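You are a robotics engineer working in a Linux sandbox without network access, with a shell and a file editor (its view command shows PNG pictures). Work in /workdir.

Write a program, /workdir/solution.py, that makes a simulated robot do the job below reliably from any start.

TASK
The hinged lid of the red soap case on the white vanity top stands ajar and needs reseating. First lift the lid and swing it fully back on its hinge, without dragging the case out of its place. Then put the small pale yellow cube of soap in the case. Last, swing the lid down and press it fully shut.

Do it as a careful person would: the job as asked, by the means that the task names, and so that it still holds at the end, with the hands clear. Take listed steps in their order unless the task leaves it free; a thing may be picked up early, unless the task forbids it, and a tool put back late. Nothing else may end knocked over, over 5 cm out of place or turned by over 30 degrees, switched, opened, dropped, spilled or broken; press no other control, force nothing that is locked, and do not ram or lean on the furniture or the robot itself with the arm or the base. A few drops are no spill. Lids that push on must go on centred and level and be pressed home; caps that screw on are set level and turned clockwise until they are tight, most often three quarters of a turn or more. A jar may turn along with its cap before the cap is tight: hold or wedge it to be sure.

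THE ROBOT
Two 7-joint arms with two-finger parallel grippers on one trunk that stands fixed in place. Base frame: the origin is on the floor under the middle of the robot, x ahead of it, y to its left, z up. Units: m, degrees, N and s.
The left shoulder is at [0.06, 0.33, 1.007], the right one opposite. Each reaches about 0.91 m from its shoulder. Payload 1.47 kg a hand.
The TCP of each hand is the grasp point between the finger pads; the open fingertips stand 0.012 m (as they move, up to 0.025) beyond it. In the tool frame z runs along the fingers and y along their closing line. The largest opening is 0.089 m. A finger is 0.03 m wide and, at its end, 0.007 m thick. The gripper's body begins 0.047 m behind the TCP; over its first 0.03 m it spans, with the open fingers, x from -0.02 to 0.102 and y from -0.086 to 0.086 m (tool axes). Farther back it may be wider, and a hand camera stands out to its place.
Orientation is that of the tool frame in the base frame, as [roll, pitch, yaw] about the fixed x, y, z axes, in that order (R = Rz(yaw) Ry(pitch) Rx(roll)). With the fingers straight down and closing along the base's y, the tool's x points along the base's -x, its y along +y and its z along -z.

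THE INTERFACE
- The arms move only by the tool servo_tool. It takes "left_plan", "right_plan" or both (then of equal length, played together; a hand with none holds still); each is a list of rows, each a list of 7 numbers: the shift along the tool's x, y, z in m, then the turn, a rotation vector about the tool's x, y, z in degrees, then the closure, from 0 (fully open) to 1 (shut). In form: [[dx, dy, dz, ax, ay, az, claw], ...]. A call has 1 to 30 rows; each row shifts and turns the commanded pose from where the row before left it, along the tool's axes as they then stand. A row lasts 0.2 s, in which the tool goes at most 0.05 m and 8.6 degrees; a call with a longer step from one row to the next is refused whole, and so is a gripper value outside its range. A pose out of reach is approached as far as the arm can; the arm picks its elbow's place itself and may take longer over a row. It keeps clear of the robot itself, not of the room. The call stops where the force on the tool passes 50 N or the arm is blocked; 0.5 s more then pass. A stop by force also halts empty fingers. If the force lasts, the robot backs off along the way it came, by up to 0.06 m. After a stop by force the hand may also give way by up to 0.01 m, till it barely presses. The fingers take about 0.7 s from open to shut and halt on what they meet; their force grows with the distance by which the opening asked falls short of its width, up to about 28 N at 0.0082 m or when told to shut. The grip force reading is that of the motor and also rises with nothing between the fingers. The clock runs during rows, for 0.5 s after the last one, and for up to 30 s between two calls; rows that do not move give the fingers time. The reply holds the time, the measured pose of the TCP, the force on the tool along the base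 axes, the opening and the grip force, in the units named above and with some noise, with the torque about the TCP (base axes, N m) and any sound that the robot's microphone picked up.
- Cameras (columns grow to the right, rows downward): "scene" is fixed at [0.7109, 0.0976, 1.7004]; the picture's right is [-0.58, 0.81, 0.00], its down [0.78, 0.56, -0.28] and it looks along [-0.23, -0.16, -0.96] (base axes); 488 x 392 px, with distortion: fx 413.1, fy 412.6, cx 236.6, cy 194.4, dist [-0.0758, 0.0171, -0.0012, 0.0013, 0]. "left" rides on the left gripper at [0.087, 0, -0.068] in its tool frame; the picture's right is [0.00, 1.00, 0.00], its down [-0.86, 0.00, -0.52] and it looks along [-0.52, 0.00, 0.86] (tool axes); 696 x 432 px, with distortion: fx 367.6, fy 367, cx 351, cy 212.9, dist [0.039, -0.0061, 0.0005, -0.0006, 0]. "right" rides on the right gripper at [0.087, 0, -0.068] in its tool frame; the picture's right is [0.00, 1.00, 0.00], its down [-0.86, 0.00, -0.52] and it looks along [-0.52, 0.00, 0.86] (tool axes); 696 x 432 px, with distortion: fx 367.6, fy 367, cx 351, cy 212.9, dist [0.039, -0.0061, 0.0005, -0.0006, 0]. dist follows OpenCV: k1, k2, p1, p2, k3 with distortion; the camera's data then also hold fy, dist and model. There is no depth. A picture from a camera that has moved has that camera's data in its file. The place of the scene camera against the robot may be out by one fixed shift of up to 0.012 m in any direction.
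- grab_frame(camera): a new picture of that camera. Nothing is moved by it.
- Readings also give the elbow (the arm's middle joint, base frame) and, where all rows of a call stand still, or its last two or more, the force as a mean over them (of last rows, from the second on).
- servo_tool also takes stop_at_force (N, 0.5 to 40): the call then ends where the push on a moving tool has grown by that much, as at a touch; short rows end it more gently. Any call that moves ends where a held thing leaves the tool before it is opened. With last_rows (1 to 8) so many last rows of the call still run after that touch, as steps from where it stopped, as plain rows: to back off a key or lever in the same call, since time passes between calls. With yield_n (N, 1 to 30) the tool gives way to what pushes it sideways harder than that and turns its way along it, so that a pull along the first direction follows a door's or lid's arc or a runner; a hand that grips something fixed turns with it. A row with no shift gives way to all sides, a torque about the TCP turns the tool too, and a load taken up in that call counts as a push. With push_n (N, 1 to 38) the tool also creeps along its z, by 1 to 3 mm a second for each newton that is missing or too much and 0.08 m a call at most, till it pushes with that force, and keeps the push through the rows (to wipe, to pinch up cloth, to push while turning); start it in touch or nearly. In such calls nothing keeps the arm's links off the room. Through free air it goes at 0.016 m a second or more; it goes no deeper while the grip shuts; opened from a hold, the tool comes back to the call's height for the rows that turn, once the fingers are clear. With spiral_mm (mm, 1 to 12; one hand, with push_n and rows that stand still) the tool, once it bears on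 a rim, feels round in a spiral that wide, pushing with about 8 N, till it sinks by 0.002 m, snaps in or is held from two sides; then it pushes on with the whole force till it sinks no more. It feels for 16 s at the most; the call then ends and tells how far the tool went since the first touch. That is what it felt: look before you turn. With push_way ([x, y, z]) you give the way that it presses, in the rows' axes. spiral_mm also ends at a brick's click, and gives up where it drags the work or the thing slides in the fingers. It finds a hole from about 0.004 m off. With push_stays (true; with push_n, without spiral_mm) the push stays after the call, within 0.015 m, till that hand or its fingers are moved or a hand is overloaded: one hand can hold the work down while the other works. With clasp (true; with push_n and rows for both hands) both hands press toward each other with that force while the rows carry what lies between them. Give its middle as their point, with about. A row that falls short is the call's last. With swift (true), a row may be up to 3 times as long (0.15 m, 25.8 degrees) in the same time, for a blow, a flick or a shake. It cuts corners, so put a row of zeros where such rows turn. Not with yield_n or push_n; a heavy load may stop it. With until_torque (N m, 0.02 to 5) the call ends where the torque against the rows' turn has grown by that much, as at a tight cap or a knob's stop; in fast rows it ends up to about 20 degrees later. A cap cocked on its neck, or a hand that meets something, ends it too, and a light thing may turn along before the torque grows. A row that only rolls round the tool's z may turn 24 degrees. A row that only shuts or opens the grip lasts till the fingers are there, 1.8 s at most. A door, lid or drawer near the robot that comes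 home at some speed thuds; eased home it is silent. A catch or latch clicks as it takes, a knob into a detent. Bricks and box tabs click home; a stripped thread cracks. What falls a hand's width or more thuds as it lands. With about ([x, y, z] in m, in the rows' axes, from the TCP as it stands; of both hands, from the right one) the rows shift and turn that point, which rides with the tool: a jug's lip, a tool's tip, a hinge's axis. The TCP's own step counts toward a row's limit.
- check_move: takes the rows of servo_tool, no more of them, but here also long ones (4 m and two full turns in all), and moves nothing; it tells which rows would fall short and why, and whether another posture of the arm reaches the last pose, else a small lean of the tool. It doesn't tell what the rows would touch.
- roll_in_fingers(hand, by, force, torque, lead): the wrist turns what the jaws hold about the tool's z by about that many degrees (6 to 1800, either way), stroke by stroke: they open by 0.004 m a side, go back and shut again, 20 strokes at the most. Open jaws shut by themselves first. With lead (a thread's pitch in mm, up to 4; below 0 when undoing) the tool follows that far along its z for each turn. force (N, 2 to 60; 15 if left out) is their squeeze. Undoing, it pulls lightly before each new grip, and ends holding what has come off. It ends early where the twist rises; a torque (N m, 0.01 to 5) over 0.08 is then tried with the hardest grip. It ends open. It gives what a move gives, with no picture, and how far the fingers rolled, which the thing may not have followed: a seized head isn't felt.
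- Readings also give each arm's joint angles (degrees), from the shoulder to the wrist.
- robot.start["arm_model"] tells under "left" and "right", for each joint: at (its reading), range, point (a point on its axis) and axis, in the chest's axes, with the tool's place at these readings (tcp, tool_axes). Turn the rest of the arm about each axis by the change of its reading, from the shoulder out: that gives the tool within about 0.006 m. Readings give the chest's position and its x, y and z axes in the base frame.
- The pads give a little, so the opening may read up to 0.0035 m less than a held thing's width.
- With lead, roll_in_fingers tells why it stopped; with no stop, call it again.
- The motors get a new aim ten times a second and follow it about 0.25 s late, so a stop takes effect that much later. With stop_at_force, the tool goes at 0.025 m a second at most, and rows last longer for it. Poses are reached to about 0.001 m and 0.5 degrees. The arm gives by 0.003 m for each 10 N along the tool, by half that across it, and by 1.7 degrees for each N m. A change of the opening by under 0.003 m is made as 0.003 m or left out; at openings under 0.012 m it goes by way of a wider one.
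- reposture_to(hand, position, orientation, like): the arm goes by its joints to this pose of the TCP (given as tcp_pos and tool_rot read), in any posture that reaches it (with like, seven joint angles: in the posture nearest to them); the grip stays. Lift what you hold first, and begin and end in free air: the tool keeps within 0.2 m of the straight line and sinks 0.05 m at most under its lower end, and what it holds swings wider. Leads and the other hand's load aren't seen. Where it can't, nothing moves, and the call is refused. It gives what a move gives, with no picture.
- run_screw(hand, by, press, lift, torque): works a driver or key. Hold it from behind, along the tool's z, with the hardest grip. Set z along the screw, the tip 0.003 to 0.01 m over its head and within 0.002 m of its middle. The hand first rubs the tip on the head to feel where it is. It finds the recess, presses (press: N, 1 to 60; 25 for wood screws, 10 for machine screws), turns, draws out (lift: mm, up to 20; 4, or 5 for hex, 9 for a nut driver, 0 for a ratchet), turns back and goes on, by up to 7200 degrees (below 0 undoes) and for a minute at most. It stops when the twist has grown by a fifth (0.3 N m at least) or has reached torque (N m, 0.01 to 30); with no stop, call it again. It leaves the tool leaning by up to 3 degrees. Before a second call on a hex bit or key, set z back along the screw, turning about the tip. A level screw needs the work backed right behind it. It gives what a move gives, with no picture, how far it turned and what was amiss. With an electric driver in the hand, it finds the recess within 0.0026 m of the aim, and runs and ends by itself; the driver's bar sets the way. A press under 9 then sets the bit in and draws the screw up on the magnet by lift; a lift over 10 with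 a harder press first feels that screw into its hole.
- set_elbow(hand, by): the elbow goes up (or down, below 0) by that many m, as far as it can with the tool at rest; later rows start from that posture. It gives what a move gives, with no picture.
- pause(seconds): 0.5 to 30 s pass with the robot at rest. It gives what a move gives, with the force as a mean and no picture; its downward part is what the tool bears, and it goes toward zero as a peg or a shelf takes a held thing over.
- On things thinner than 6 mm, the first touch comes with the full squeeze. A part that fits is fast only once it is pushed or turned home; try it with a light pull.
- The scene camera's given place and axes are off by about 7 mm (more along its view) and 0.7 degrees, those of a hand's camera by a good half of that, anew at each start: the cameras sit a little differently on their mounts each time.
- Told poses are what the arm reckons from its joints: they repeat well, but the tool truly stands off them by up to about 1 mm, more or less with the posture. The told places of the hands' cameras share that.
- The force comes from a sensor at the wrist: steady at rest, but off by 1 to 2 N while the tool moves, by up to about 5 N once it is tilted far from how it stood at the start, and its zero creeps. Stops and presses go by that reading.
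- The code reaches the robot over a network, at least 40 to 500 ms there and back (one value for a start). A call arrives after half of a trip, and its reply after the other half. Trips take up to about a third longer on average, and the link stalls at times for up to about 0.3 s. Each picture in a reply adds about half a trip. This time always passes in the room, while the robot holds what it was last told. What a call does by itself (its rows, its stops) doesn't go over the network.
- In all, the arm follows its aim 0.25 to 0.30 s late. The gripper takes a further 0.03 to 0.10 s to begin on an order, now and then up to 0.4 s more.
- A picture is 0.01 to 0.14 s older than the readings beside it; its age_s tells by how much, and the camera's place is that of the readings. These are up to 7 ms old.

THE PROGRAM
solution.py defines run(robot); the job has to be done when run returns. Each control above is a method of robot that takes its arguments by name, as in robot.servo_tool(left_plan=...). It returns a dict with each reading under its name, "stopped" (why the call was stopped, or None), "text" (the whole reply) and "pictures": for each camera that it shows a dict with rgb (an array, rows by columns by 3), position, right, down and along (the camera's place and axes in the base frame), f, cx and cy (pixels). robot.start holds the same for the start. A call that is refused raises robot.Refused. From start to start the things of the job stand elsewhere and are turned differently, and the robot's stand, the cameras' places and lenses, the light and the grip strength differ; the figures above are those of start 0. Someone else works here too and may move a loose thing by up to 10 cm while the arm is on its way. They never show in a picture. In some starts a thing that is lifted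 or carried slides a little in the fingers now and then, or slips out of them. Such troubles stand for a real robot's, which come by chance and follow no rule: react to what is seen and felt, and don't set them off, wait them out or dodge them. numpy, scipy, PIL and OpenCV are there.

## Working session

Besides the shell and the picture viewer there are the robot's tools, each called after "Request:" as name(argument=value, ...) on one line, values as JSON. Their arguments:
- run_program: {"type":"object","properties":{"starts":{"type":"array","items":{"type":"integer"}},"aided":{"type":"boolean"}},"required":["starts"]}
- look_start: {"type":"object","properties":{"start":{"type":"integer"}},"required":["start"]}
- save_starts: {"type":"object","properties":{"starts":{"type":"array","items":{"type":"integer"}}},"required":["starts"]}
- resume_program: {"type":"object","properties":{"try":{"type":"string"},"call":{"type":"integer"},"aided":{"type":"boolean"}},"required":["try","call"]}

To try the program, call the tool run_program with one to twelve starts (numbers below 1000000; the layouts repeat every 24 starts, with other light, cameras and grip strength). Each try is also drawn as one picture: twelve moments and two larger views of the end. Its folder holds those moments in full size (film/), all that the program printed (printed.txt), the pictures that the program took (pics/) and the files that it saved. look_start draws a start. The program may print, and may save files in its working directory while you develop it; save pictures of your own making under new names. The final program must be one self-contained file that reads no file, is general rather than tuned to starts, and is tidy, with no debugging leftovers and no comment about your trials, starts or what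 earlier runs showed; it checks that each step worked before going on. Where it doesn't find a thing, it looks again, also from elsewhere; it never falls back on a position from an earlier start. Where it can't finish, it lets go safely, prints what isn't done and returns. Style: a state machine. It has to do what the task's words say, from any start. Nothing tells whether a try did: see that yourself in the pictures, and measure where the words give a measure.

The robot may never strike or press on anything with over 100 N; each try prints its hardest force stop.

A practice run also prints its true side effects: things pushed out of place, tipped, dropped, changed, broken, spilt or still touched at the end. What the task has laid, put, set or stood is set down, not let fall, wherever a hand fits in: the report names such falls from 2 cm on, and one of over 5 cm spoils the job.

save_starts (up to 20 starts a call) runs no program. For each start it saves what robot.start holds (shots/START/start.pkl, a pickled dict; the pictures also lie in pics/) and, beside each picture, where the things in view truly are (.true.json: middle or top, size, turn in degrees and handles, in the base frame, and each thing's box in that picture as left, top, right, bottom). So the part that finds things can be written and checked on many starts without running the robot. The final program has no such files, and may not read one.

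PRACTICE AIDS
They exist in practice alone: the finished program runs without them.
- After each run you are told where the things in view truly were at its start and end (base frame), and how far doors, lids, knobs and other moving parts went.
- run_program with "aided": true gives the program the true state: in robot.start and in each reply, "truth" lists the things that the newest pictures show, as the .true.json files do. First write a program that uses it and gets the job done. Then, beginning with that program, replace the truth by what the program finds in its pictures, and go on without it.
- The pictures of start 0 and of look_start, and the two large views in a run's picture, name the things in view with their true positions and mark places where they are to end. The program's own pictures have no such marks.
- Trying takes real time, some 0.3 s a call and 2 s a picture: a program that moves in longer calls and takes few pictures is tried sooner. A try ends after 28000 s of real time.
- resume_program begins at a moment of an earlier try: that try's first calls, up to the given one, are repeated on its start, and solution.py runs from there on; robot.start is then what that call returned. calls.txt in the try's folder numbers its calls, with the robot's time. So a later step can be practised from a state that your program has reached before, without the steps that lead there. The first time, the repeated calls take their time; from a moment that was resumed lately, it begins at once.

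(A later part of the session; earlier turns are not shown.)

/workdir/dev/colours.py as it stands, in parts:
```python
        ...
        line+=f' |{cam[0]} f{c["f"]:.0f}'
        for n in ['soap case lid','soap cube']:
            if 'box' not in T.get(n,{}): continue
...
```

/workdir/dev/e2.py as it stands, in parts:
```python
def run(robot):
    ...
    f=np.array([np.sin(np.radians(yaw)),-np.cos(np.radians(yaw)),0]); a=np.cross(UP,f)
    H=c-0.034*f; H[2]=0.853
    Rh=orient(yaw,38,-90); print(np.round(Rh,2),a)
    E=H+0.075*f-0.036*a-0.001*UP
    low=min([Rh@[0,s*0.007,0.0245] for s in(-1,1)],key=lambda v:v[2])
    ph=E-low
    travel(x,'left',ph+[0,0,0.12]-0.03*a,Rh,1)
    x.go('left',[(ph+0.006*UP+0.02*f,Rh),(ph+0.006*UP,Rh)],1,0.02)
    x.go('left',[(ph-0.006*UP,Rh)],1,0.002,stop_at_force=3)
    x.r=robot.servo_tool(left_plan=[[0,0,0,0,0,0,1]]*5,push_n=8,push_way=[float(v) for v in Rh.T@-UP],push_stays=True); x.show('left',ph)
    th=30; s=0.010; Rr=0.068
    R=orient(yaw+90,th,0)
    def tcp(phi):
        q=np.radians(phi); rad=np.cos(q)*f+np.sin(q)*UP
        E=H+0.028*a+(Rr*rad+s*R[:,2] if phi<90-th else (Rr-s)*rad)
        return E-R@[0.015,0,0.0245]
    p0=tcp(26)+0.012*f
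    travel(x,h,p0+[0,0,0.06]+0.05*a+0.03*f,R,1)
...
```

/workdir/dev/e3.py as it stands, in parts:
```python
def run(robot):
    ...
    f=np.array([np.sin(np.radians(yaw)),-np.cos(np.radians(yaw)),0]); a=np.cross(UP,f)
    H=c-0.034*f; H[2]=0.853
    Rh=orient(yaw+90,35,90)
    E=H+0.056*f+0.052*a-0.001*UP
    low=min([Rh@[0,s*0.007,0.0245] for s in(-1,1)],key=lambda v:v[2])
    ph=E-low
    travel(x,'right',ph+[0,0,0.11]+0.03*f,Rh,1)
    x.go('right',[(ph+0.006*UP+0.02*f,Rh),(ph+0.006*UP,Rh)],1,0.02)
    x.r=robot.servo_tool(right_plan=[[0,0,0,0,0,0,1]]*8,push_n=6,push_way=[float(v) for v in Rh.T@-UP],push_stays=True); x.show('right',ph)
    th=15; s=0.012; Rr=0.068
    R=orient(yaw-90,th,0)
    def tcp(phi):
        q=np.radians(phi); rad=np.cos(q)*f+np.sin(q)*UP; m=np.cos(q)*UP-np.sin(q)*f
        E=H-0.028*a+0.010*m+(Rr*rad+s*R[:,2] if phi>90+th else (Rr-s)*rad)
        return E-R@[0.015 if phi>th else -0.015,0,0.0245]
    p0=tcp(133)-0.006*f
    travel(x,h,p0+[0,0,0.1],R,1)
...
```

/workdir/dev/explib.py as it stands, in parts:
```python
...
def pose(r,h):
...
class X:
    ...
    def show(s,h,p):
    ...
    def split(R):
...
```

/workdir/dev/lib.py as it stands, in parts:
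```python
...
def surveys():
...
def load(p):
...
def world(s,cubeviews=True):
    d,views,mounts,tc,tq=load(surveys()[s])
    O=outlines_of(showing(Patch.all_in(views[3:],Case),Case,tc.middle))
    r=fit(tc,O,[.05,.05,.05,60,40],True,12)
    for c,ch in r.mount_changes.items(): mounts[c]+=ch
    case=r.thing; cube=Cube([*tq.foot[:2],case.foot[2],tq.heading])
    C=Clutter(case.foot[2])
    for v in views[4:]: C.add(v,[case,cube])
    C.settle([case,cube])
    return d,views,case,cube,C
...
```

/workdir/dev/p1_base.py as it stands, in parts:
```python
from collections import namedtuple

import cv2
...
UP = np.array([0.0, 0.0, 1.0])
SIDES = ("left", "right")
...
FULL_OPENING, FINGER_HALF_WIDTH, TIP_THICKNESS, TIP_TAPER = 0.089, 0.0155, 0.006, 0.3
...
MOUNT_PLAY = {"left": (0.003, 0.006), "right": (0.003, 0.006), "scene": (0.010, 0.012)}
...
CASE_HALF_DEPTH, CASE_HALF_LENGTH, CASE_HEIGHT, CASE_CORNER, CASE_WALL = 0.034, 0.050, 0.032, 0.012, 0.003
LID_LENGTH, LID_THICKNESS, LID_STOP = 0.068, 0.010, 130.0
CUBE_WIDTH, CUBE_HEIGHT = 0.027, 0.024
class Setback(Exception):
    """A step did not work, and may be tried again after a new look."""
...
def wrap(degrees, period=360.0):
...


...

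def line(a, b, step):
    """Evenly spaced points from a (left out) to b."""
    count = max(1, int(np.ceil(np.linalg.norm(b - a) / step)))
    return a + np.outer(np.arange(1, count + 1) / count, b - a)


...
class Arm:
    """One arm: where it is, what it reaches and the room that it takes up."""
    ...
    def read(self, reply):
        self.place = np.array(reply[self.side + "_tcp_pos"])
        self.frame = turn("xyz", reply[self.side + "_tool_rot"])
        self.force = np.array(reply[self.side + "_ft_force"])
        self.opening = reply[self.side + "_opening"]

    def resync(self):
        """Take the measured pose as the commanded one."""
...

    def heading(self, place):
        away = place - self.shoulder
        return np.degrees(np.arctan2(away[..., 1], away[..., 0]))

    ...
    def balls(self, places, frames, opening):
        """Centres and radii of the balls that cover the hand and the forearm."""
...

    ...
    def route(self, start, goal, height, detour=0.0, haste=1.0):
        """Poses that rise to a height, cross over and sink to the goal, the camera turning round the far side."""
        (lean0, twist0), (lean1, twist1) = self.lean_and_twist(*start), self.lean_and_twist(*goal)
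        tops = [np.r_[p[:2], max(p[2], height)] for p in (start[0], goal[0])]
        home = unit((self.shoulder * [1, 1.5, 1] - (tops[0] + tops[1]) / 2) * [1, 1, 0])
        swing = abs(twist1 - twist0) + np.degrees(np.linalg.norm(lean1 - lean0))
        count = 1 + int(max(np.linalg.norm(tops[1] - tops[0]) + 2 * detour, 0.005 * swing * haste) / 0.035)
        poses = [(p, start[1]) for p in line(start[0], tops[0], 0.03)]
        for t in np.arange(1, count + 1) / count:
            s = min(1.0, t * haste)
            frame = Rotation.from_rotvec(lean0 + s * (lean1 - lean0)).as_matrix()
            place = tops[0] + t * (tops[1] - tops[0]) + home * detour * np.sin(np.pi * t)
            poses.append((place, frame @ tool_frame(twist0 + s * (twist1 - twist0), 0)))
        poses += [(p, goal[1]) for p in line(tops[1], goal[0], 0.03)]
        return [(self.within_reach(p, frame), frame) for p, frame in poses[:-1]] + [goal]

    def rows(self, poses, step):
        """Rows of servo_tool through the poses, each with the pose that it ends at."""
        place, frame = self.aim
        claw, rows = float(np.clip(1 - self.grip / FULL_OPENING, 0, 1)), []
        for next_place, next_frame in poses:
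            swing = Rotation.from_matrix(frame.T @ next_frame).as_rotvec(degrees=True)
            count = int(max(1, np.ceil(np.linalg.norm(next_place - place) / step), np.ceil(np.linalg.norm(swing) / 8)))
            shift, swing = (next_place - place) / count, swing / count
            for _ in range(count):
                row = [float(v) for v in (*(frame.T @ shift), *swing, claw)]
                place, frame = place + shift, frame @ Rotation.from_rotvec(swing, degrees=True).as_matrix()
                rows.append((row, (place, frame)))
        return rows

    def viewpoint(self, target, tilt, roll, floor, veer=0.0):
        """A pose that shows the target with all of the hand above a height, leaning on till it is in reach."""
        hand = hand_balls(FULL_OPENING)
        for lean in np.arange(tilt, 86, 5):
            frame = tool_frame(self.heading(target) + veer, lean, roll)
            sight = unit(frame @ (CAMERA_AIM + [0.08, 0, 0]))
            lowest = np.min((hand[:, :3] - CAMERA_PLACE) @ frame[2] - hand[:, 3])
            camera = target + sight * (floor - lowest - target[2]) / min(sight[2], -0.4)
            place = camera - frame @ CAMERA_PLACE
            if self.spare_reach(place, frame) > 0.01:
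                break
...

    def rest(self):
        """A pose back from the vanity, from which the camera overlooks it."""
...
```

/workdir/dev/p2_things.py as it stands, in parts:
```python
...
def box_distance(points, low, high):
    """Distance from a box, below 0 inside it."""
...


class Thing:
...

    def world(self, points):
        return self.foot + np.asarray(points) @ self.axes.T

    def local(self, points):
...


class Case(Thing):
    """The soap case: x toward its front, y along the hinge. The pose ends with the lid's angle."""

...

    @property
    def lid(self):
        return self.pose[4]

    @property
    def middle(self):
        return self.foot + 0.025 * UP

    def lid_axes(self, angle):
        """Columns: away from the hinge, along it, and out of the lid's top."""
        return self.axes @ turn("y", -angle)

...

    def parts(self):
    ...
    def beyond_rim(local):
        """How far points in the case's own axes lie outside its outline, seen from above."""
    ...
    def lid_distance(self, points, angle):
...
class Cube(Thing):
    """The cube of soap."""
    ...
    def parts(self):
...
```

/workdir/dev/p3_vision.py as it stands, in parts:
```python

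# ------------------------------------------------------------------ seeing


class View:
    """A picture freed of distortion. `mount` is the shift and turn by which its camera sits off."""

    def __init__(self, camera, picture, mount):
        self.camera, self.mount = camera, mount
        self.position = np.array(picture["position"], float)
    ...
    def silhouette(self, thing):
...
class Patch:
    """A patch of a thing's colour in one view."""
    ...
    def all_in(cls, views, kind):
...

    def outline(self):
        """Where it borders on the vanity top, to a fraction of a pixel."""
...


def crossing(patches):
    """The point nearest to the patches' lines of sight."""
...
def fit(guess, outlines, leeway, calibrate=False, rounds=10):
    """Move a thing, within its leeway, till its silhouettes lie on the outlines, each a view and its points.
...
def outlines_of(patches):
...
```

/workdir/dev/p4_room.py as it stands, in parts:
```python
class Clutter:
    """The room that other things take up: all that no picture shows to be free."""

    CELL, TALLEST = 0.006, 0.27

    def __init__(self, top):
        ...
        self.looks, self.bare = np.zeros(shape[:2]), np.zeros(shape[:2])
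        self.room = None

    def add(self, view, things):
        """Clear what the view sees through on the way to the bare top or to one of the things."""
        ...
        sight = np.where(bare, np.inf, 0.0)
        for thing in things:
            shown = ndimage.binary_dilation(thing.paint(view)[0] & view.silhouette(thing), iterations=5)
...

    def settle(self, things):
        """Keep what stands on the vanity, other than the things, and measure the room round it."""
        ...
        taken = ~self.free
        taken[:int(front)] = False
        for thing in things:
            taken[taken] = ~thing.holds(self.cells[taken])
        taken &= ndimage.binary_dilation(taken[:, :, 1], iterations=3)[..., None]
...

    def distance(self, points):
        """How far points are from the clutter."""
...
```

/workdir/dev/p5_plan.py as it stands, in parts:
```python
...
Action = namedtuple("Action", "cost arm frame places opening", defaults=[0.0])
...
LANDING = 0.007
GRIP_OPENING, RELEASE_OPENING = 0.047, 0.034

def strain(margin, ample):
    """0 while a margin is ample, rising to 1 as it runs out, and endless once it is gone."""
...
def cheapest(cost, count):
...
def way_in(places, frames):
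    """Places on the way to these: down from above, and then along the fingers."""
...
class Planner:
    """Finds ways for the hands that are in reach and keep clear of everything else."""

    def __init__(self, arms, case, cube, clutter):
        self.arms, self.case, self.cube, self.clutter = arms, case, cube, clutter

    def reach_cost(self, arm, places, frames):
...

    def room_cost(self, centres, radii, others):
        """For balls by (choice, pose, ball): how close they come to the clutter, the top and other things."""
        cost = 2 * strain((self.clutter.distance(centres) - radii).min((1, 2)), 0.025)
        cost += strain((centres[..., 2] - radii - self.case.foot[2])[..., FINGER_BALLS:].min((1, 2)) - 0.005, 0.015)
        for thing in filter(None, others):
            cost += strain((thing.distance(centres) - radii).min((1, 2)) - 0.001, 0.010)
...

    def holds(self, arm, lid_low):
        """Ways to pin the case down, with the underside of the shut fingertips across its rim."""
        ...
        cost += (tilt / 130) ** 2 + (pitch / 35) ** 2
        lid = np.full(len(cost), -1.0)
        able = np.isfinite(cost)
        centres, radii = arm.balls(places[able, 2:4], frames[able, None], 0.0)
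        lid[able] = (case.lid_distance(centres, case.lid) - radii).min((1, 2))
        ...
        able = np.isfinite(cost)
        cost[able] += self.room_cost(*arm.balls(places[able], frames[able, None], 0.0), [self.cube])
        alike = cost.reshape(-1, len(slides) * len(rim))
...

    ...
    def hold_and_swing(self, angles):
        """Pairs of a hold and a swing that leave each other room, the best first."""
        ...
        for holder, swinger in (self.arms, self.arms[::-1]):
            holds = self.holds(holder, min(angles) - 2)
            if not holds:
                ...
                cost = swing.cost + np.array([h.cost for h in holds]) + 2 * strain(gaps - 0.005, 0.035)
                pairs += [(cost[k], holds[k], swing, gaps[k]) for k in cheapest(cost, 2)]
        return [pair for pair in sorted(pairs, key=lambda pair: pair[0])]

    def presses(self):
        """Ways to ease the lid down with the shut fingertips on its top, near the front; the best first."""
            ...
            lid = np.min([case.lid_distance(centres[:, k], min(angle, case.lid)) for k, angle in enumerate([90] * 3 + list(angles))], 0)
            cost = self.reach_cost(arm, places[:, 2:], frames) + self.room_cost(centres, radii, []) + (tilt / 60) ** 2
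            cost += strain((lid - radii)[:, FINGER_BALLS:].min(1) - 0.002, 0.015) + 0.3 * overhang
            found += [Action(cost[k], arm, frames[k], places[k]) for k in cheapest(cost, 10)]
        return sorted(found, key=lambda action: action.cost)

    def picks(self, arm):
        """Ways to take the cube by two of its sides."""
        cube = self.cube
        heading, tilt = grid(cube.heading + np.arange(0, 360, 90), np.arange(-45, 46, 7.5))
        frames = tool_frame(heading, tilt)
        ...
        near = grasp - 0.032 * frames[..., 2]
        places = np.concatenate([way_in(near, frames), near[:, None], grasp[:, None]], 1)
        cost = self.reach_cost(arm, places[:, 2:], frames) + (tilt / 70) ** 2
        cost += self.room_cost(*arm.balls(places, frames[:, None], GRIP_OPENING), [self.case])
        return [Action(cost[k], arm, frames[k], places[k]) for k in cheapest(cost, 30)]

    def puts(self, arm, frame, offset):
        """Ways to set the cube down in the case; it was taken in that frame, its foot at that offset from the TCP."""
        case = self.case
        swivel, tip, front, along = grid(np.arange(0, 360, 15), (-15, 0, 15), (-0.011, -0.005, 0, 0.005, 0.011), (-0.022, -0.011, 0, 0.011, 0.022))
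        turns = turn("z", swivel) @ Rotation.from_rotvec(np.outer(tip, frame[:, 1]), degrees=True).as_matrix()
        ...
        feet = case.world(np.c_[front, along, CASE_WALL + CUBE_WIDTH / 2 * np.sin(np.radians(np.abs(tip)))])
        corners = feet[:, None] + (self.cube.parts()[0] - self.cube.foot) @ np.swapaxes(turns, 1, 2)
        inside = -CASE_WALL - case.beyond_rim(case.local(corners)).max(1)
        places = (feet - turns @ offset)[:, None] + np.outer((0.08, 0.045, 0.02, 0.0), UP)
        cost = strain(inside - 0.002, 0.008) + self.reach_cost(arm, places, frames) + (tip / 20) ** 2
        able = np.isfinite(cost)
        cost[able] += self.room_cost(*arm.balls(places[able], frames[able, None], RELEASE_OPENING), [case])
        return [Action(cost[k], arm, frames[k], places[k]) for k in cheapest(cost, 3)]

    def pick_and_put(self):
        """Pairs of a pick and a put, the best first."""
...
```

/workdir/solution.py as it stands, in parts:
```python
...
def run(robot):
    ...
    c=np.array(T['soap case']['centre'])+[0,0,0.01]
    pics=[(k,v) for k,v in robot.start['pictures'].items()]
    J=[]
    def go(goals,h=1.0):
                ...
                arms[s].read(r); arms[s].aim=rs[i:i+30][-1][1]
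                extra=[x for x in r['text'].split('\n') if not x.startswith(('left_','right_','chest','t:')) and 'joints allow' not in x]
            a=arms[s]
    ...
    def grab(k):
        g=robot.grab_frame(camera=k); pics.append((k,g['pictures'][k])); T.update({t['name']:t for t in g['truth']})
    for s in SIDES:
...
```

```bash
cd /workdir/dev && python - <<'EOF'
s=open('p1_base.py').read()
s=s.replace('from collections import namedtuple\n','from collections import Counter, namedtuple\nfrom enum import Enum\nfrom itertools import combinations, product\n')
s=s.replace('''    def rows(self, poses, step):''','''    def rows(self, poses, step, turn_step=8.0):''')
s=s.replace("np.ceil(np.linalg.norm(swing) / 8)))","np.ceil(np.linalg.norm(swing) / turn_step)))")
s=s.replace('''    def viewpoint(self, target, tilt, roll, floor, veer=0.0):''','''    def viewpoint(self, target, tilt, roll, floor):''').replace("self.heading(target) + veer, lean","self.heading(target), lean")
open('p1_base.py','w').write(s)

s=open('p2_things.py').read()
s=s.replace('''    def world(self, points):
        return self.foot''','''    @property
    def middle(self):
        return np.vstack(self.parts()).mean(0)

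    def shift_from(self, other):
        """How far its furthest corner lies from where the other has it."""
        return np.linalg.norm(self.parts()[0] - other.parts()[0], axis=1).max()

    def world(self, points):
        return self.foot''')
s=s.replace('''    @property
    def middle(self):
        return self.foot + 0.025 * UP

''','''    def with_lid(self, angle):
        return Case([*self.pose[:4], angle])

''')
s=s.replace('''    @property
    def middle(self):
        return self.foot + CUBE_HEIGHT / 2 * UP

''','')
open('p2_things.py','w').write(s)

s=open('p3_vision.py').read()
s=s.replace('''    def outline(self):''','''    def at_height(self, height):
        return self.origin + self.sight * (height - self.origin[2]) / min(self.sight[2], -0.05)

    def lies_on(self, thing):
        covered = ndimage.maximum_filter(self.view.silhouette(thing), 21)
        return covered[tuple(self.contour.astype(int).T[::-1])].mean() > 0.5

    def outline(self):''')
s+='''

def sightings(patches, kind, points):
    """Groups of patches that could be one such thing at one of the points, the largest group first."""
    groups = []
    for group in sorted((showing(patches, kind, point) for point in points), key=len, reverse=True):
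        if len(group) >= 2 and not any(set(group) & set(other) for other in groups):
            groups.append(group)
    return groups


def case_sightings(views):
    patches = Patch.all_in(views, Case)
    points = [crossing(pair) for pair in combinations(patches, 2) if pair[0].sight @ pair[1].sight < 0.98]
    points = [point for point in points if box_distance(point, *WORK_SPACE) < 0]
    return [group for group in sightings(patches, Case, points) if len(group) >= 3]


def locate_case(views):
    """The fit of the case and of the cameras' mounts to the views, or None if they do not show it."""
    for group in case_sightings(views)[:3]:
        outlines, middle = outlines_of(group), crossing(group)
        if len(outlines) < 3:
            continue
        guesses = [Case([*(middle - Case([0, 0, 0, heading, lid]).middle), heading, lid])
                   for heading, lid in product(range(0, 360, 45), (5, 35, 80, 125))]
        rough = max((fit(guess, outlines, CASE_LEEWAY, True, 6) for guess in guesses), key=lambda f: f.explained)
        found = fit(rough.thing, outlines, CASE_LEEWAY, True, 12)
        if found.explained > 0.65:
            return found
    return None


def locate_cubes(views, top):
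    """What could be the cube on a top at that height, the likeliest first."""
    patches, found = Patch.all_in(views, Cube), []
    for group in sightings(patches, Cube, [patch.at_height(top + CUBE_HEIGHT / 2) for patch in patches]):
        outlines = outlines_of(group)
        middle = np.mean([patch.at_height(top + CUBE_HEIGHT / 2) for patch in group], 0)
        if len(outlines) >= 2 and box_distance(middle, *WORK_SPACE) < 0:
            fits = [fit(Cube([*middle[:2], top, heading]), outlines, CUBE_LEEWAY) for heading in (0, 30, 60)]
            best = max(fits, key=lambda f: f.explained)
            found.append((len(outlines) * best.explained, best))
    return [best for _, best in sorted(found, key=lambda pair: -pair[0])]


def track(thing, views, leeway):
    """The fit of a thing to views that should show it about where it was, or None if they do not."""
    outlines = outlines_of([patch for patch in Patch.all_in(views, type(thing)) if patch.lies_on(thing)])
    found = fit(thing, outlines, leeway) if outlines else None
    return found if found and found.explained > 0.4 else None


def shows_soap_inside(views, case):
    """Whether two views or more show something like the cube lying on the floor of the case."""
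    patches = Patch.all_in(views, Cube)
    points = [patch.at_height(case.foot[2] + CASE_WALL + 0.7 * CUBE_HEIGHT) for patch in patches]
    inside = [point for point in points if case.beyond_rim(case.local(point)) < -0.01]
    return any(crossing(group)[2] < case.foot[2] + CASE_HEIGHT + 0.005 for group in sightings(patches, Cube, inside))
'''
s=s.replace('''# ------------------------------------------------------------------ seeing

''','''# ------------------------------------------------------------------ seeing

WORK_SPACE = ((0.3, -0.7, 0.6), (1.0, 0.7, 1.1))
CASE_LEEWAY = (0.05, 0.05, 0.05, 60, 40)
CASE_DRIFT = (0.01, 0.01, 0.0003, 10, 30)
CUBE_LEEWAY = (0.02, 0.02, 0.0005, 45)

''')
open('p3_vision.py','w').write(s)

s=open('p4_room.py').read()
s=s.replace('0.006, 0.27','0.006, 0.24').replace('        self.room = None\n','        self.room, self.front = np.zeros(shape), self.origin[0]\n')
s=s.replace('''        taken[:int(front)] = False
''','''        taken[:int(front)] = False
        self.front = self.origin[0] + self.CELL * front
''')
open('p4_room.py','w').write(s)

s=open('p5_plan.py').read()
s=s.replace('''    def __init__(self, arms, case, cube, clutter):
        self.arms, self.case, self.cube, self.clutter = arms, case, cube, clutter
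''','''    def __init__(self, arms, case, clutter):
        self.arms, self.case, self.clutter = arms, case, clutter

    def clearance(self, arm, poses):
        """For each pose, the room between the arm and all else: clutter, top, case and other arm."""
        places, frames = (np.array(part) for part in zip(*poses))
        centres, radii = arm.balls(places, frames, max(arm.grip, arm.opening * arm.loaded))
        if arm.loaded:
            centres = np.concatenate([centres, (places + 0.02 * frames[..., 2])[:, None]], 1)
            radii = np.r_[radii, 0.018]
        other = self.arms[arm is self.arms[0]]
        others, other_radii = other.balls(other.place, other.frame, other.opening)
        room = [self.clutter.distance(centres), centres[..., 2] - self.clutter.top,
                (cdist(centres.reshape(-1, 3), others) - other_radii).min(1).reshape(centres.shape[:2])]
        if self.case:
            room.append(self.case.distance(centres))
        return (np.min(room, 0) - radii).min(1)

    def routes(self, arm, start, goal):
        """Routes between two poses that keep clear of all else, the best first."""
        high, found = max(start[0][2], goal[0][2]), []
        ends = self.clearance(arm, [start, goal]).min()
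        for height, detour, haste in product((0.0, *(high + np.array([0, 0.03, 0.06, 0.11, 0.18]))),
                                             (0.0, 0.07, -0.07, 0.16), (0.5, 1.0, 2.0)):
            poses = arm.route(start, goal, height, detour, haste)
            places, room = np.array([place for place, _ in poses]), self.clearance(arm, poses)
            if room.min() > min(0.012, ends - 0.004):
                cost = np.sum(np.maximum(1 - room / 0.04, 0) ** 2) + 0.1 * len(poses) + 3 * abs(detour)
                if arm.loaded:
                    cost += 20 * places[:, 2].max() + 100 * max(self.clutter.front + 0.03 - places[:, 0].min(), 0)
                found.append((cost + 0.05 * (haste != 1), poses))
        return [poses for _, poses in sorted(found, key=lambda pair: pair[0])]
''')
s=s.replace('def room_cost(self, centres, radii, others):','def room_cost(self, centres, radii, *things):').replace('for thing in filter(None, others):','for thing in things:').replace('self.case.foot[2])[..., FINGER','self.clutter.top)[..., FINGER')
s=s.replace(", [self.cube])",")").replace("self.room_cost(centres, radii, [])","self.room_cost(centres, radii)").replace("[self.case])","self.case)").replace("RELEASE_OPENING), [case])","RELEASE_OPENING), case)")
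s=s.replace('def holds(self, arm, lid_low):','def holds(self, arm, angles):').replace("self.holds(holder, min(angles) - 2)","self.holds(holder, angles)")
a=s.index("        lid = np.full(len(cost), -1.0)"); b=s.index("        able = np.isfinite(cost)\n        cost[able] += self.room_cost(*arm.balls(places[able], frames[able, None], 0.0))")
s=s[:a]+'''        lid = np.where(np.isfinite(cost), 1.0, -1.0)
        for stages, lids in ((slice(2, 4), [min(angles)]), (slice(0, 4), [max(angles)]), (slice(4, 5), angles[1:-1:2])):
            able = lid > 0.001
            centres, radii = arm.balls(places[able, stages], frames[able, None], 0.0)
            for angle in lids:
                lid[able] = np.minimum(lid[able], (case.lid_distance(centres, angle) - radii).min((1, 2)))
        cost += 2 * strain(lid - 0.001, 0.006)
'''+s[b:]
s=s.replace('''    def picks(self, arm):
        """Ways to take the cube by two of its sides."""
        cube = self.cube
''','''    def picks(self, arm, cube):
        """Ways to take the cube by two of its sides and lift it."""
''')
s=s.replace("np.concatenate([way_in(near, frames), near[:, None], grasp[:, None]], 1)","np.concatenate([way_in(near, frames), np.stack([near, grasp, grasp + 0.04 * UP], 1)], 1)")
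s=s.replace("return [Action(cost[k], arm, frames[k], places[k]) for k in cheapest(cost, 30)]","return [Action(cost[k], arm, frames[k], places[k], GRIP_OPENING) for k in cheapest(cost, 30)]")
s=s.replace('''    def puts(self, arm, frame, offset):
        """Ways to set the cube down in the case; it was taken in that frame, its foot at that offset from the TCP."""
        case = self.case
''','''    def puts(self, pick, cube):
        """Ways to set the cube down in the case after that pick."""
        case, arm, frame, offset = self.case, pick.arm, pick.frame, cube.foot - pick.places[-2]
''').replace("(self.cube.parts()[0] - self.cube.foot)","(cube.parts()[0] - cube.foot)").replace("np.outer((0.08, 0.045, 0.02, 0.0), UP)","np.outer((0.047, 0.025, 0.008, 0.0), UP)")
s=s.replace("return [Action(cost[k], arm, frames[k], places[k]) for k in cheapest(cost, 3)]","return [Action(cost[k], arm, frames[k], places[k], HOLD_OPENING) for k in cheapest(cost, 8)]")
s=s.replace("GRIP_OPENING, RELEASE_OPENING = 0.047, 0.034","GRIP_OPENING, HOLD_OPENING, RELEASE_OPENING = 0.047, 0.014, 0.034")
a=s.index("    def pick_and_put(self):")
s=s[:a]+'''    def pick_and_put(self, cube):
        """Pairs of a pick and a put, the best first."""
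        pairs = []
        for pick in sorted((pick for arm in self.arms for pick in self.picks(arm, cube)), key=lambda pick: pick.cost):
            if len(pairs) >= 8 and pick.cost > min(cost for cost, _ in pairs):
                break
            pairs += [(pick.cost + put.cost, (pick, put)) for put in self.puts(pick, cube)[:1]]
        return ranked(pairs)
'''
s=s.replace('''                pairs += [(cost[k], holds[k], swing, gaps[k]) for k in cheapest(cost, 2)]
        return [pair for pair in sorted(pairs, key=lambda pair: pair[0])]''','''                pairs += [(cost[k], (holds[k], swing)) for k in cheapest(cost, 3)]
        return ranked(pairs)''')
s=s.replace('''            found += [Action(cost[k], arm, frames[k], places[k]) for k in cheapest(cost, 10)]
        return sorted(found, key=lambda action: action.cost)''','''            found += [(cost[k], (Action(cost[k], arm, frames[k], places[k]),)) for k in cheapest(cost, 10)]
        return ranked(found)''')
s=s.replace("        return [poses for _, poses in sorted(found, key=lambda pair: pair[0])]","        return ranked(found)")
open('p5_plan.py','w').write(s)

s=open('p3_vision.py').read()
s=s.replace("found.append((len(outlines) * best.explained, best))\n    return [best for _, best in sorted(found, key=lambda pair: -pair[0])]","found.append((-len(outlines) * best.explained, best))\n    return ranked(found)")
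open('p3_vision.py','w').write(s)
s=open('p1_base.py').read()
s=s.replace('''def line(a, b, step):''','''def ranked(options):
    """Of pairs of a cost and an option, the options from the cheapest on."""
    return [option for _, option in sorted(options, key=lambda pair: pair[0])]


def line(a, b, step):''')
s=s.replace('''    def heading(self, place):''','''    @property
    def loaded(self):
        """Whether something keeps the fingers from closing as far as they are told to."""
        return 0 < self.grip < self.opening - 0.004 and self.opening < 0.04

    def heading(self, place):''')
s=s.replace('''            s = min(1.0, t * haste)
''','''            s = t ** (1 / haste)
''').replace("0.005 * swing * haste) / 0.035)","0.005 * swing) / 0.035)")
open('p1_base.py','w').write(s)
EOF
cat > p6_task.py <<'EOF'


# ------------------------------------------------------------------ moving

BRISK, GENTLE, CREEP = 0.04, 0.012, 0.001
"""Lengths of a row: in the open, near things, and when feeling for a touch."""


class Body:
    """The robot's controls, in terms of poses and views."""

    def __init__(self, robot):
        self.robot = robot
        self.arms = [Arm(side, robot.start) for side in SIDES]
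        self.mounts = {camera: np.zeros(6) for camera in MOUNT_PLAY}

    def look(self, camera):
        return View(camera, self.robot.grab_frame(camera=camera)["pictures"][camera], self.mounts[camera])

    def glance(self):
        return [self.look(camera) for camera in self.mounts]

    def servo(self, arm, rows, **options):
        reply = self.robot.servo_tool(**{arm.side + "_plan": [row for row, _ in rows]}, **options)
        for each in self.arms:
            each.read(reply)
        arm.aim = rows[-1][1]
        return reply

    def feel(self, arm, poses, step, guard=None):
        """Go through the poses, at most till the push grows by `guard`. Tells why it ended early, if it did."""
        rows = arm.rows(poses, step)
        for first in range(0, len(rows), 30):
            stopped = self.servo(arm, rows[first:first + 30], **({"stop_at_force": guard} if guard else {}))["stopped"]
            if stopped or np.linalg.norm(arm.place - arm.aim[0]) > 0.015:
                arm.resync()
                return stopped or "it fell short"
        return None

    def move(self, arm, poses, step, guard=None):
        stopped = self.feel(arm, poses, step, guard)
        if stopped:
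            raise Setback(f"the {arm.side} hand did not get through: {stopped}")

    def arrive(self, arm, poses, step):
        """Go through poses in free air, and come to rest at the last."""
        self.move(arm, poses + poses[-1:] * 2, step)
        arm.resync()

    def set_grip(self, arm, opening):
        arm.grip = opening
        self.servo(arm, arm.rows([arm.aim] * 3, GENTLE))

    def push_down(self, arm, force, stay=False):
        way = [float(v) for v in -arm.aim[1][2]]
        reply = self.servo(arm, arm.rows([arm.aim] * 8, GENTLE), push_n=force, push_way=way,
                           **({"push_stays": True} if stay else {}))
        arm.resync()
        return reply

    def reaches(self, arm, poses):
        some = [poses[k] for k in np.unique(np.rint(np.linspace(0, len(poses) - 1, 30)).astype(int))]
        rows = [row for row, _ in arm.rows(some, np.inf, np.inf)]
        return "fall short" not in self.robot.check_move(**{arm.side + "_plan": rows})["text"]

    def unwind(self, arm):
        """Go to the arm's resting pose by its joints, with all of them far from their limits."""
        place, frame = arm.rest()
        angles = Rotation.from_matrix(frame).as_euler("xyz", degrees=True)
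        arm.read(self.robot.reposture_to(hand=arm.side, position=place.tolist(), orientation=angles.tolist(),
                                         like=EASY_POSTURE))
        arm.resync()


# ------------------------------------------------------------------ the job

EASY_POSTURE = [0, -45, 0, 135, 0, 45, 0]
SURVEY_VIEWS = ((10, -75), (25, 0), (10, 75))
CHECK_VIEWS = ((55, 0),)
SOAP_VIEWS = ((15, 60), (15, -60))
HOLD_FORCE, PRESS_FORCES = 7.0, (14.0, 26.0, 38.0)
LID_OPEN, LID_LOWERED, LID_SHUT = 127.0, 38.0, 1.5
MOST_SETBACKS, MOST_VISITS = 5, 8


class State(Enum):
    STAND_BACK = "standing back"
    SURVEY = "finding the case"
    TAKE_STOCK = "checking the case"
    OPEN_LID = "swinging the lid back"
    FIND_SOAP = "finding the soap"
    PICK_SOAP = "taking the soap"
    PUT_SOAP = "putting the soap in the case"
    LOWER_LID = "swinging the lid down"
    PRESS_LID = "pressing the lid shut"
    DONE = "done"
    GIVE_UP = "giving up"


class Job:
    """The state machine. Each state is a method that returns the next state, or raises a Setback."""

    def __init__(self, robot):
        self.body = Body(robot)
        self.arms = self.body.arms
        self.top = self.arms[0].shoulder[2] - 0.15
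        self.case = self.cube = self.clutter = self.pick = None
        self.views, self.trails, self.shunned = [], {}, []
        self.opened = self.soap_inside = self.clicked = False
        self.visits, self.setbacks = Counter(), Counter()

    def run(self):
        state = State.STAND_BACK
        while state not in (State.DONE, State.GIVE_UP):
            self.visits[state] += 1
            try:
                state = getattr(self, state.name.lower())()
            except (Setback, self.body.robot.Refused) as setback:
                print(f"Setback in {state.value}: {setback}")
                self.setbacks[state] += 1
                state = State.STAND_BACK if self.setbacks[state] < MOST_SETBACKS else State.GIVE_UP
            if state not in (State.STAND_BACK, State.SURVEY, State.TAKE_STOCK) and self.visits[state] >= MOST_VISITS:
                state = State.GIVE_UP
        getattr(self, state.name.lower())()

    # States

    def stand_back(self):
        self.back_out()
        for arm in self.arms:
            if arm.loaded:
                self.put_back()
            if self.clutter and self.planner.routes(arm, arm.aim, arm.rest()):
                self.body.feel(arm, self.planner.routes(arm, arm.aim, arm.rest())[0], BRISK)
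            self.body.unwind(arm)
        return State.SURVEY

    def survey(self):
        self.case, self.clutter = None, Clutter(self.top)
        self.views = self.body.glance()
        if self.setbacks[State.SURVEY] or not case_sightings(self.views):
            self.views += self.sweep()
        seen = case_sightings(self.views)
        if not seen:
            raise Setback("the case is not to be seen")
        middle = crossing(seen[0])
        self.clutter = Clutter(middle[2] - CASE_HEIGHT)
        self.views += self.tour(self.arms, middle, SURVEY_VIEWS)
        found = locate_case(self.views)
        if not found:
            raise Setback("nothing red has the shape of the case")
        for camera, change in found.mount_changes.items():
            self.body.mounts[camera] += change
        self.case, self.top = found.thing, found.thing.foot[2]
        self.clutter = Clutter(self.top)
        self.map_clutter(self.views, [self.case])
        return self.next_step()

    def take_stock(self):
        self.views = self.tour(self.arms, self.case.middle, CHECK_VIEWS) + self.body.glance()
        found = track(self.case, self.views, CASE_DRIFT)
        if not found or found.explained < 0.65 or found.thing.shift_from(self.case) > 0.012:
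            raise Setback("the case or its lid is not where it should be")
        self.case = found.thing
        return self.next_step()

    def open_lid(self):
        self.swing_lid(LID_STOP)
        return State.TAKE_STOCK

    def find_soap(self):
        if self.setbacks[State.FIND_SOAP] or not locate_cubes(self.views, self.top):
            self.views += self.sweep()
        for guess in locate_cubes(self.views, self.top)[:3]:
            middle = guess.thing.middle
            arm = min(self.arms, key=lambda arm: np.linalg.norm(middle - arm.shoulder))
            views = self.tour([arm], middle, SOAP_VIEWS) + [self.body.look("scene")]
            for found in locate_cubes(views, self.top):
                if found.explained > 0.5:
                    self.cube = found.thing
                    self.map_clutter(views + self.views[:2], [self.case, self.cube])
                    return State.PICK_SOAP
        raise Setback("nothing pale yellow has the shape of the cube")

    def pick_soap(self):
        self.pick = pick = self.choose(self.planner.pick_and_put(self.cube))[0]
        arm = pick.arm
        self.hover(pick)
        self.confirm(self.cube, [self.body.look(arm.side)], CUBE_LEEWAY, 0.008)
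        self.follow(pick, pick.places[2:4])
        self.confirm(self.cube, [self.body.look(arm.side)], CUBE_LEEWAY, 0.008)
        self.follow(pick, pick.places[4:5])
        self.body.set_grip(arm, HOLD_OPENING)
        if not arm.loaded:
            self.body.set_grip(arm, GRIP_OPENING)
            raise Setback("the fingers closed on nothing")
        del self.trails[arm]
        self.body.move(arm, [(pick.places[-1], pick.frame)], GENTLE)
        return State.PUT_SOAP

    def put_soap(self):
        (put,) = self.choose([(put,) for put in self.planner.puts(self.pick, self.cube)])
        self.travel(put.arm, (put.places[0], put.frame))
        self.confirm(self.case, self.body.glance(), CASE_DRIFT, 0.006)
        self.set_down(put)
        self.withdraw()
        return State.TAKE_STOCK

    def lower_lid(self):
        self.swing_lid(LID_LOWERED)
        return State.TAKE_STOCK

    def press_lid(self):
        (press,) = self.choose(self.planner.presses())
        self.hover(press)
        self.confirm(self.case, self.body.glance(), CASE_DRIFT, 0.006)
        self.follow(press, press.places[2:], guard=10.0)
        self.case = self.case.with_lid(0.0)
        self.trails[press.arm] = [(press.places[-1] + rise * UP, press.frame) for rise in (0.05, 0.015)]
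        self.clicked = any("click" in self.body.push_down(press.arm, force)["text"] for force in PRESS_FORCES)
        self.withdraw()
        return State.TAKE_STOCK

    def done(self):
        print("Done: the lid was swung back, the soap is in the case and the lid is shut.")

    def give_up(self):
        try:
            self.stand_back()
        except (Setback, self.body.robot.Refused) as setback:
            print(f"The hands could not be cleared: {setback}")
        steps = ("swinging the lid back", "putting the soap in the case", "pressing the lid shut")
        print("Not done: " + ", ".join(steps[2 if self.soap_inside else int(self.opened):]) + ".")

    # Deciding

    @property
    def planner(self):
        return Planner(self.arms, self.case, self.clutter)

    def next_step(self):
        """The state that follows from what the latest views show."""
        lid = self.case.lid
        self.opened |= lid >= LID_OPEN
        if lid > 100:
            self.soap_inside = shows_soap_inside(self.views, self.case)
        if not self.soap_inside:
            return State.FIND_SOAP if lid >= LID_OPEN else State.OPEN_LID
        if lid > LID_LOWERED + 10:
            return State.LOWER_LID
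        return State.DONE if lid < LID_SHUT + self.clicked else State.PRESS_LID

    def choose(self, options):
        """The first option whose actions are all in reach; those like one that failed come last."""
        def failures(actions):
            return sum(action.arm is other.arm and np.abs(action.frame - other.frame).max() < 0.3
                       for action, other in product(actions, self.shunned))

        for _ in range(min(12, len(options))):
            actions = min(options, key=failures)
            starts = {}
            for action in actions:
                starts.setdefault(action.arm, action)
            unfit = [action for action in starts.values() if not self.route_for(action)]
            if not unfit:
                return actions
            self.shunned += unfit
        raise Setback("there is no room for the hands, or they do not reach")

    def route_for(self, action):
        poses = [(place, action.frame) for place in action.places]
        return self.route(action.arm, poses[0], poses[1:])

    def route(self, arm, goal, onward=()):
        routes = self.planner.routes(arm, arm.aim, goal)
        return next((poses for poses in routes[:12:3] if self.body.reaches(arm, [*poses, *onward])), None)

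    # Looking

    def tour(self, arms, target, stations):
        """Views of the target from each station, a tilt and a roll, as low down as is known to be safe."""
        views = []
        for arm in arms:
            arm.grip = FULL_OPENING
            for tilt, roll in stations:
                poses = [arm.viewpoint(target, tilt, roll, self.clutter.top + height) for height in (0.14, 0.20, 0.26)]
                self.travel(arm, poses[np.r_[self.planner.clearance(arm, poses[:-1]) > 0.03, True].argmax()])
                views.append(self.body.look(arm.side))
            self.travel(arm, arm.rest())
        return views

    def sweep(self):
        """Views of the whole of the vanity top."""
        spots = [(arm, np.array([0.65, side * arm.shoulder[1], self.top])) for arm in self.arms for side in (1.2, 0.3)]
        return [view for arm, spot in spots for view in self.tour([arm], spot, SOAP_VIEWS)]

    def map_clutter(self, views, things):
        for view in views:
            if view.camera in SIDES:
                self.clutter.add(view, things)
        self.clutter.settle(things)

    @staticmethod
    def confirm(thing, views, leeway, tolerance):
        found = track(thing, views, leeway)
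        if not found or found.thing.shift_from(thing) > tolerance:
            raise Setback(f"the {type(thing).__name__.lower()} is no longer where it was")

    # Going in and out

    def travel(self, arm, goal):
        poses = self.route(arm, goal)
        if not poses:
            raise Setback(f"there is no clear route for the {arm.side} hand")
        self.body.arrive(arm, poses, BRISK / 2 if arm.loaded else BRISK)

    def hover(self, action):
        """Bring the hand to where it looks at the work, before it goes in."""
        action.arm.grip = action.opening
        first, second = ((place, action.frame) for place in action.places[:2])
        self.travel(action.arm, first)
        self.trails[action.arm] = [first]
        self.body.arrive(action.arm, [second], GENTLE)
        self.trails[action.arm].append(second)

    def follow(self, action, places, guard=5.0):
        """Go on through places of an action, and note them as the way back."""
        arm, poses = action.arm, [(place, action.frame) for place in places]
        stopped = self.body.feel(arm, poses, GENTLE, guard)
        reached = np.linalg.norm(places - arm.place, axis=1).argmin() if stopped else len(poses)
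        self.trails.setdefault(arm, []).extend(poses[:reached])
        if stopped:
            self.shunned.append(action)
            raise Setback(f"the {arm.side} hand did not get through: {stopped}")

    def back_out(self):
        """Take the hands out by the ways that they came in, the last one first."""
        arms = []
        while self.trails:
            arm, trail = self.trails.popitem()
            if trail:
                self.body.arrive(arm, trail[-1:], GENTLE)
                self.body.arrive(arm, trail[::-1], GENTLE)
            if not arm.loaded:
                self.travel(arm, arm.rest())

    def withdraw(self):
        self.back_out()

    # Handling

    def swing_lid(self, goal):
        """One hand pins the case down while the other pushes the lid round to an angle."""
        hold, swing = self.choose(self.planner.hold_and_swing(np.linspace(self.case.lid, goal, 11)))
        self.hover(hold)
        self.confirm(self.case, self.body.glance(), CASE_DRIFT, 0.006)
        self.follow(hold, hold.places[2:4])
        self.body.push_down(hold.arm, HOLD_FORCE, stay=True)
        if np.linalg.norm(hold.arm.place - hold.places[-1]) > 0.008:
            self.shunned.append(hold)
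            raise Setback("the holding hand is not on the rim")
        self.hover(swing)
        self.confirm(self.case, self.body.glance(), CASE_DRIFT, 0.006)
        self.follow(swing, swing.places[2:4])
        self.follow(swing, swing.places[4:-5], guard=10.0)
        end = swing.places[-5]
        beyond = [end + 0.006 * self.case.lid_axes(goal)[:, 2]] * (goal == LID_STOP)
        self.body.feel(swing.arm, [(place, swing.frame) for place in (end, *beyond)], CREEP, 3.5)
        self.case = self.case.with_lid(goal)
        self.trails[swing.arm] = [(place, swing.frame) for place in swing.places[:-5:-1]]
        self.withdraw()

    def set_down(self, put):
        """Lower the cube till it is borne, and let go of it."""
        arm = put.arm
        self.trails[arm] = [(put.places[0], put.frame)]
        self.follow(put, put.places[1:-1], guard=4.0)
        self.body.feel(arm, [(put.places[-1] - 0.008 * UP, put.frame)], CREEP, 3.0)
        self.body.set_grip(arm, RELEASE_OPENING)

    def put_back(self):
        grasp, lifted = self.pick.places[-2:]
        self.travel(self.pick.arm, (lifted, self.pick.frame))
        self.set_down(self.pick._replace(places=np.array([lifted, grasp + 0.008 * UP, grasp])))
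        self.withdraw()


def run(robot):
    Job(robot).run()
EOF
cat > dbg.py <<'EOF'


# ---------------- development only
import pickle, time as _time
_log={'T':{}, 'pics':[], 't':0, 'n':0}
class _Spy:
    def __init__(s,r): s._r=r; s.start=r.start; s.Refused=r.Refused
    def __getattr__(s,n):
        f=getattr(s._r,n)
        def g(**k):
            r=f(**k); _log['n']+=1
            for t in r.get('truth') or []: _log['T'][t['name']]=t
            _log['t']=r.get('t',_log['t'])
            if n=='grab_frame': _log['pics'].append((_log.get('state'),k['camera'],r['pictures'][k['camera']],dict(_log['T'])))
            ex=[x for x in r['text'].split('\n') if x and not x.startswith(('left_','right_','chest','t:')) and 'joints allow' not in x]
            if n=='check_move':
                if 'fall short' in r['text']: print('   chk',r['text'][:230].replace('\n',' '))
            elif n=='servo_tool':
                h='left' if 'left_plan' in k else 'right'
                if VERBOSE and ('push_n' in k or 'stop_at_force' in k) or ex: print('   #%d'%_log['n'],h[0],k.get('push_n',''),k.get('stop_at_force',''),'F',r[h+'_ft_force'],'z',r[h+'_tcp_pos'][2],' '.join(ex)[:110])
            return r
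        return g
VERBOSE=True
def _true():
    T=_log['T']
    if 'soap case' not in T: return None
    c=T['soap case']; return Case([*c['centre'][:2],0.82,c['yaw']-90,T['soap case lid']['now']])
def _err(c):
    t=_true()
    if t is None: return np.round(c.pose*[1,1,1,1,1],3).tolist()
    d=c.pose-t.pose; d[3]=wrap(d[3]); return np.round(d*[1e3,1e3,1e3,1,1],1).tolist(),t.lid
def _desc(a):
    z=a.frame[:,2]; x=a.frame[:,0]
    return '%s%s %.2f t%.0f h%.0f c%.0f'%(a.arm.side[0],'*' if a.opening>0.08 else '',a.cost,np.degrees(np.arccos(min(1,-z[2]))),np.degrees(np.arctan2(z[1],z[0])),np.degrees(np.arctan2(x[1],x[0])))
_ns=Job.next_step
def _next(s):
    st=_ns(s); print('#%d t%.0f'%(_log['n'],_log['t']),_err(s.case),st.name); _log['state']=st.name; return st
Job.next_step=_next
_ch=Job.choose
def _choose(s,o):
    a=_ch(s,o); print('  plan',[_desc(x) for x in a]); return a
Job.choose=_choose
_tr=track
def track(thing,views,leeway):
    f=_tr(thing,views,leeway)
    if VERBOSE or not f: print('   track',type(thing).__name__,f and ('%.2f'%f.explained,'%.1f'%(1e3*f.thing.shift_from(thing)),'%.2f'%f.doubt[-1]))
    return f
def run(robot):
    try: Job(_Spy(robot)).run()
    finally:
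        print('end t%.0f calls %d pics %d cpu %.0f'%(_log['t'],_log['n'],len(_log['pics']),_time.process_time()))
        pickle.dump(dict(pics=_log['pics'],start={k:v for k,v in robot.start.items() if k!='pictures'}),open('log.pkl','wb'))
EOF
cat > mk.sh <<'EOF'
#!/bin/bash
cd /workdir/dev; cat p[0-9]_*.py $@ > ../solution.py; python -m py_compile ../solution.py && rm -rf ../__pycache__ && wc -l ../solution.py
EOF
chmod +x mk.sh; ./mk.sh dbg.py
python - <<'EOF'
import re
s=open('/workdir/dev/lib.py').read()
s=s.replace('''    for v in views[4:]: C.add(v,[case,cube])
    C.settle([case,cube])''','''    for v in views[4:]: C.add(v,[case,cube] if cubeviews else [case])
    C.settle([case,cube] if cubeviews else [case])''')
open('/workdir/dev/lib.py','w').write(s)
EOF
cat > t_case.py <<'EOF'
from lib import *
for s,p in surveys().items():
    d,views,mounts,tc,tq=load(p); t=time.time()
    g=case_sightings(views[3:6])
    f=locate_case(views[3:]); e=f.thing.pose-tc.pose; e[3]=wrap(e[3])
    print(s,[len(x) for x in g],np.round((crossing(g[0])-tc.middle)*1e3) if g else None,'%.2f'%f.explained,np.round(e*[1e3,1e3,1e3,1,1],1),'%.1f'%(time.time()-t),[('%.2f'%c.explained,round(1e3*np.linalg.norm(c.thing.foot-tq.foot))) for c in locate_cubes(views[3:],f.thing.foot[2])])
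EOF
python t_case.py
```

```text
1306 ../solution.py
0 [3] [ 1. -6. -5.] 0.88 [ 0.7  0.3  1.3  0.4 -0.6] 1.6 [('0.27', 2), ('0.56', 352), ('0.36', 140), ('0.16', 374), ('0.31', 401), ('0.20', 436)]
1 [3] [-1.  4.  3.] 0.91 [-0.3  0.5  0.9  0.5  0.3] 1.6 [('0.50', 4), ('0.84', 601), ('0.41', 253), ('0.26', 267), ('0.28', 499)]
2 [3] [ 8.  9. -5.] 0.85 [0.4 0.3 2.7 0.3 1.2] 1.5 [('0.45', 4), ('0.36', 288), ('0.22', 246), ('0.32', 250)]
3 [3] [-2.  4. -0.] 0.93 [ 0.1 -0.3 -1.3 -0.4  0.7] 1.7 [('0.48', 2), ('0.47', 193), ('0.20', 279), ('0.34', 305)]
4 [3] [-9. -1.  9.] 0.87 [0.3 0.4 3.7 0.2 0.2] 1.7 [('0.41', 4), ('0.72', 214), ('0.53', 421), ('0.19', 437), ('0.26', 110)]
5 [3] [-5.  2.  3.] 0.91 [-1.3 -0.5  2.6 -0.   0. ] 1.5 [('0.80', 4), ('0.26', 434), ('0.29', 400), ('0.22', 203)]
6 [3] [ 3. -1. -7.] 0.95 [-0.7 -0.4  1.5  0.   0.2] 1.6 [('0.64', 2), ('0.24', 525), ('0.29', 487), ('0.37', 731)]
7 [3] [-7. -1. -3.] 0.88 [-0.9 -0.8  0.8  0.4  0.7] 2.0 [('0.35', 4), ('0.50', 235), ('0.44', 210), ('0.39', 264), ('0.24', 279)]
8 [3] [-2.  4.  4.] 0.93 [-0.3 -0.2 -0.3 -0.1  0.8] 1.7 [('0.54', 3), ('0.30', 320), ('0.32', 298), ('0.38', 197)]
9 [3] [ 0.  2. -4.] 0.92 [-0.6 -0.6  0.6 -0.2  0.3] 1.7 [('0.49', 4), ('0.58', 353), ('0.15', 450), ('0.29', 488), ('0.25', 82), ('0.25', 282)]
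10 [3] [1. 7. 4.] 0.90 [-0.4  0.4  1.8 -0.4  0.8] 1.7 [('0.36', 3), ('0.43', 365), ('0.35', 508), ('0.22', 472), ('0.19', 529)]
11 [3] [-6.  3. -3.] 0.88 [ 0.9  0.8 -1.4  0.   0.4] 1.8 [('0.55', 2), ('0.17', 266), ('0.37', 284)]
12 [3] [  3.  -7. -12.] 0.89 [-0.8  0.   0.4  0.1  0.1] 1.5 [('0.52', 2), ('0.34', 153), ('0.20', 111)]
13 [3] [ 0. -2.  6.] 0.88 [-0.4 -1.1  1.4  0.3  0.4] 2.0 [('0.38', 2), ('0.34', 154), ('0.15', 106), ('0.30', 139), ('0.19', 270)]
14 [3] [ 4. -1. -7.] 0.95 [-1.5  0.1  2.4 -0.   0.1] 1.8 [('0.53', 3), ('0.61', 498), ('0.18', 98)]
19 [3] [-5.  6. -7.] 0.94 [-0.4 -0.8  0.2  0.3  0. ] 1.8 [('0.33', 3), ('0.23', 439), ('0.31', 825), ('0.23', 405)]
20 [3] [-5. -1. -4.] 0.92 [-1.1  1.   3.2  0.3  0.3] 1.8 [('0.27', 5), ('0.37', 224), ('0.24', 340), ('0.35', 309), ('0.32', 327)]
21 [3] [  8.  -3. -13.] 0.88 [ 0.1 -0.9 -0.1 -0.2  0.1] 1.8 [('0.58', 4), ('0.46', 212), ('0.15', 159), ('0.31', 268)]
22 [3] [ 5. -3. -3.] 0.93 [ 0.2 -1.2  0.8 -0.   0.7] 1.7 [('0.55', 2), ('0.21', 224), ('0.53', 359), ('0.20', 210)]
23 [3] [ 12.   5. -12.] 0.90 [-0.1  0.9 -1.6 -0.1  1.1] 1.6 [('0.35', 2), ('0.47', 67), ('0.20', 330), ('0.31', 305)]
```

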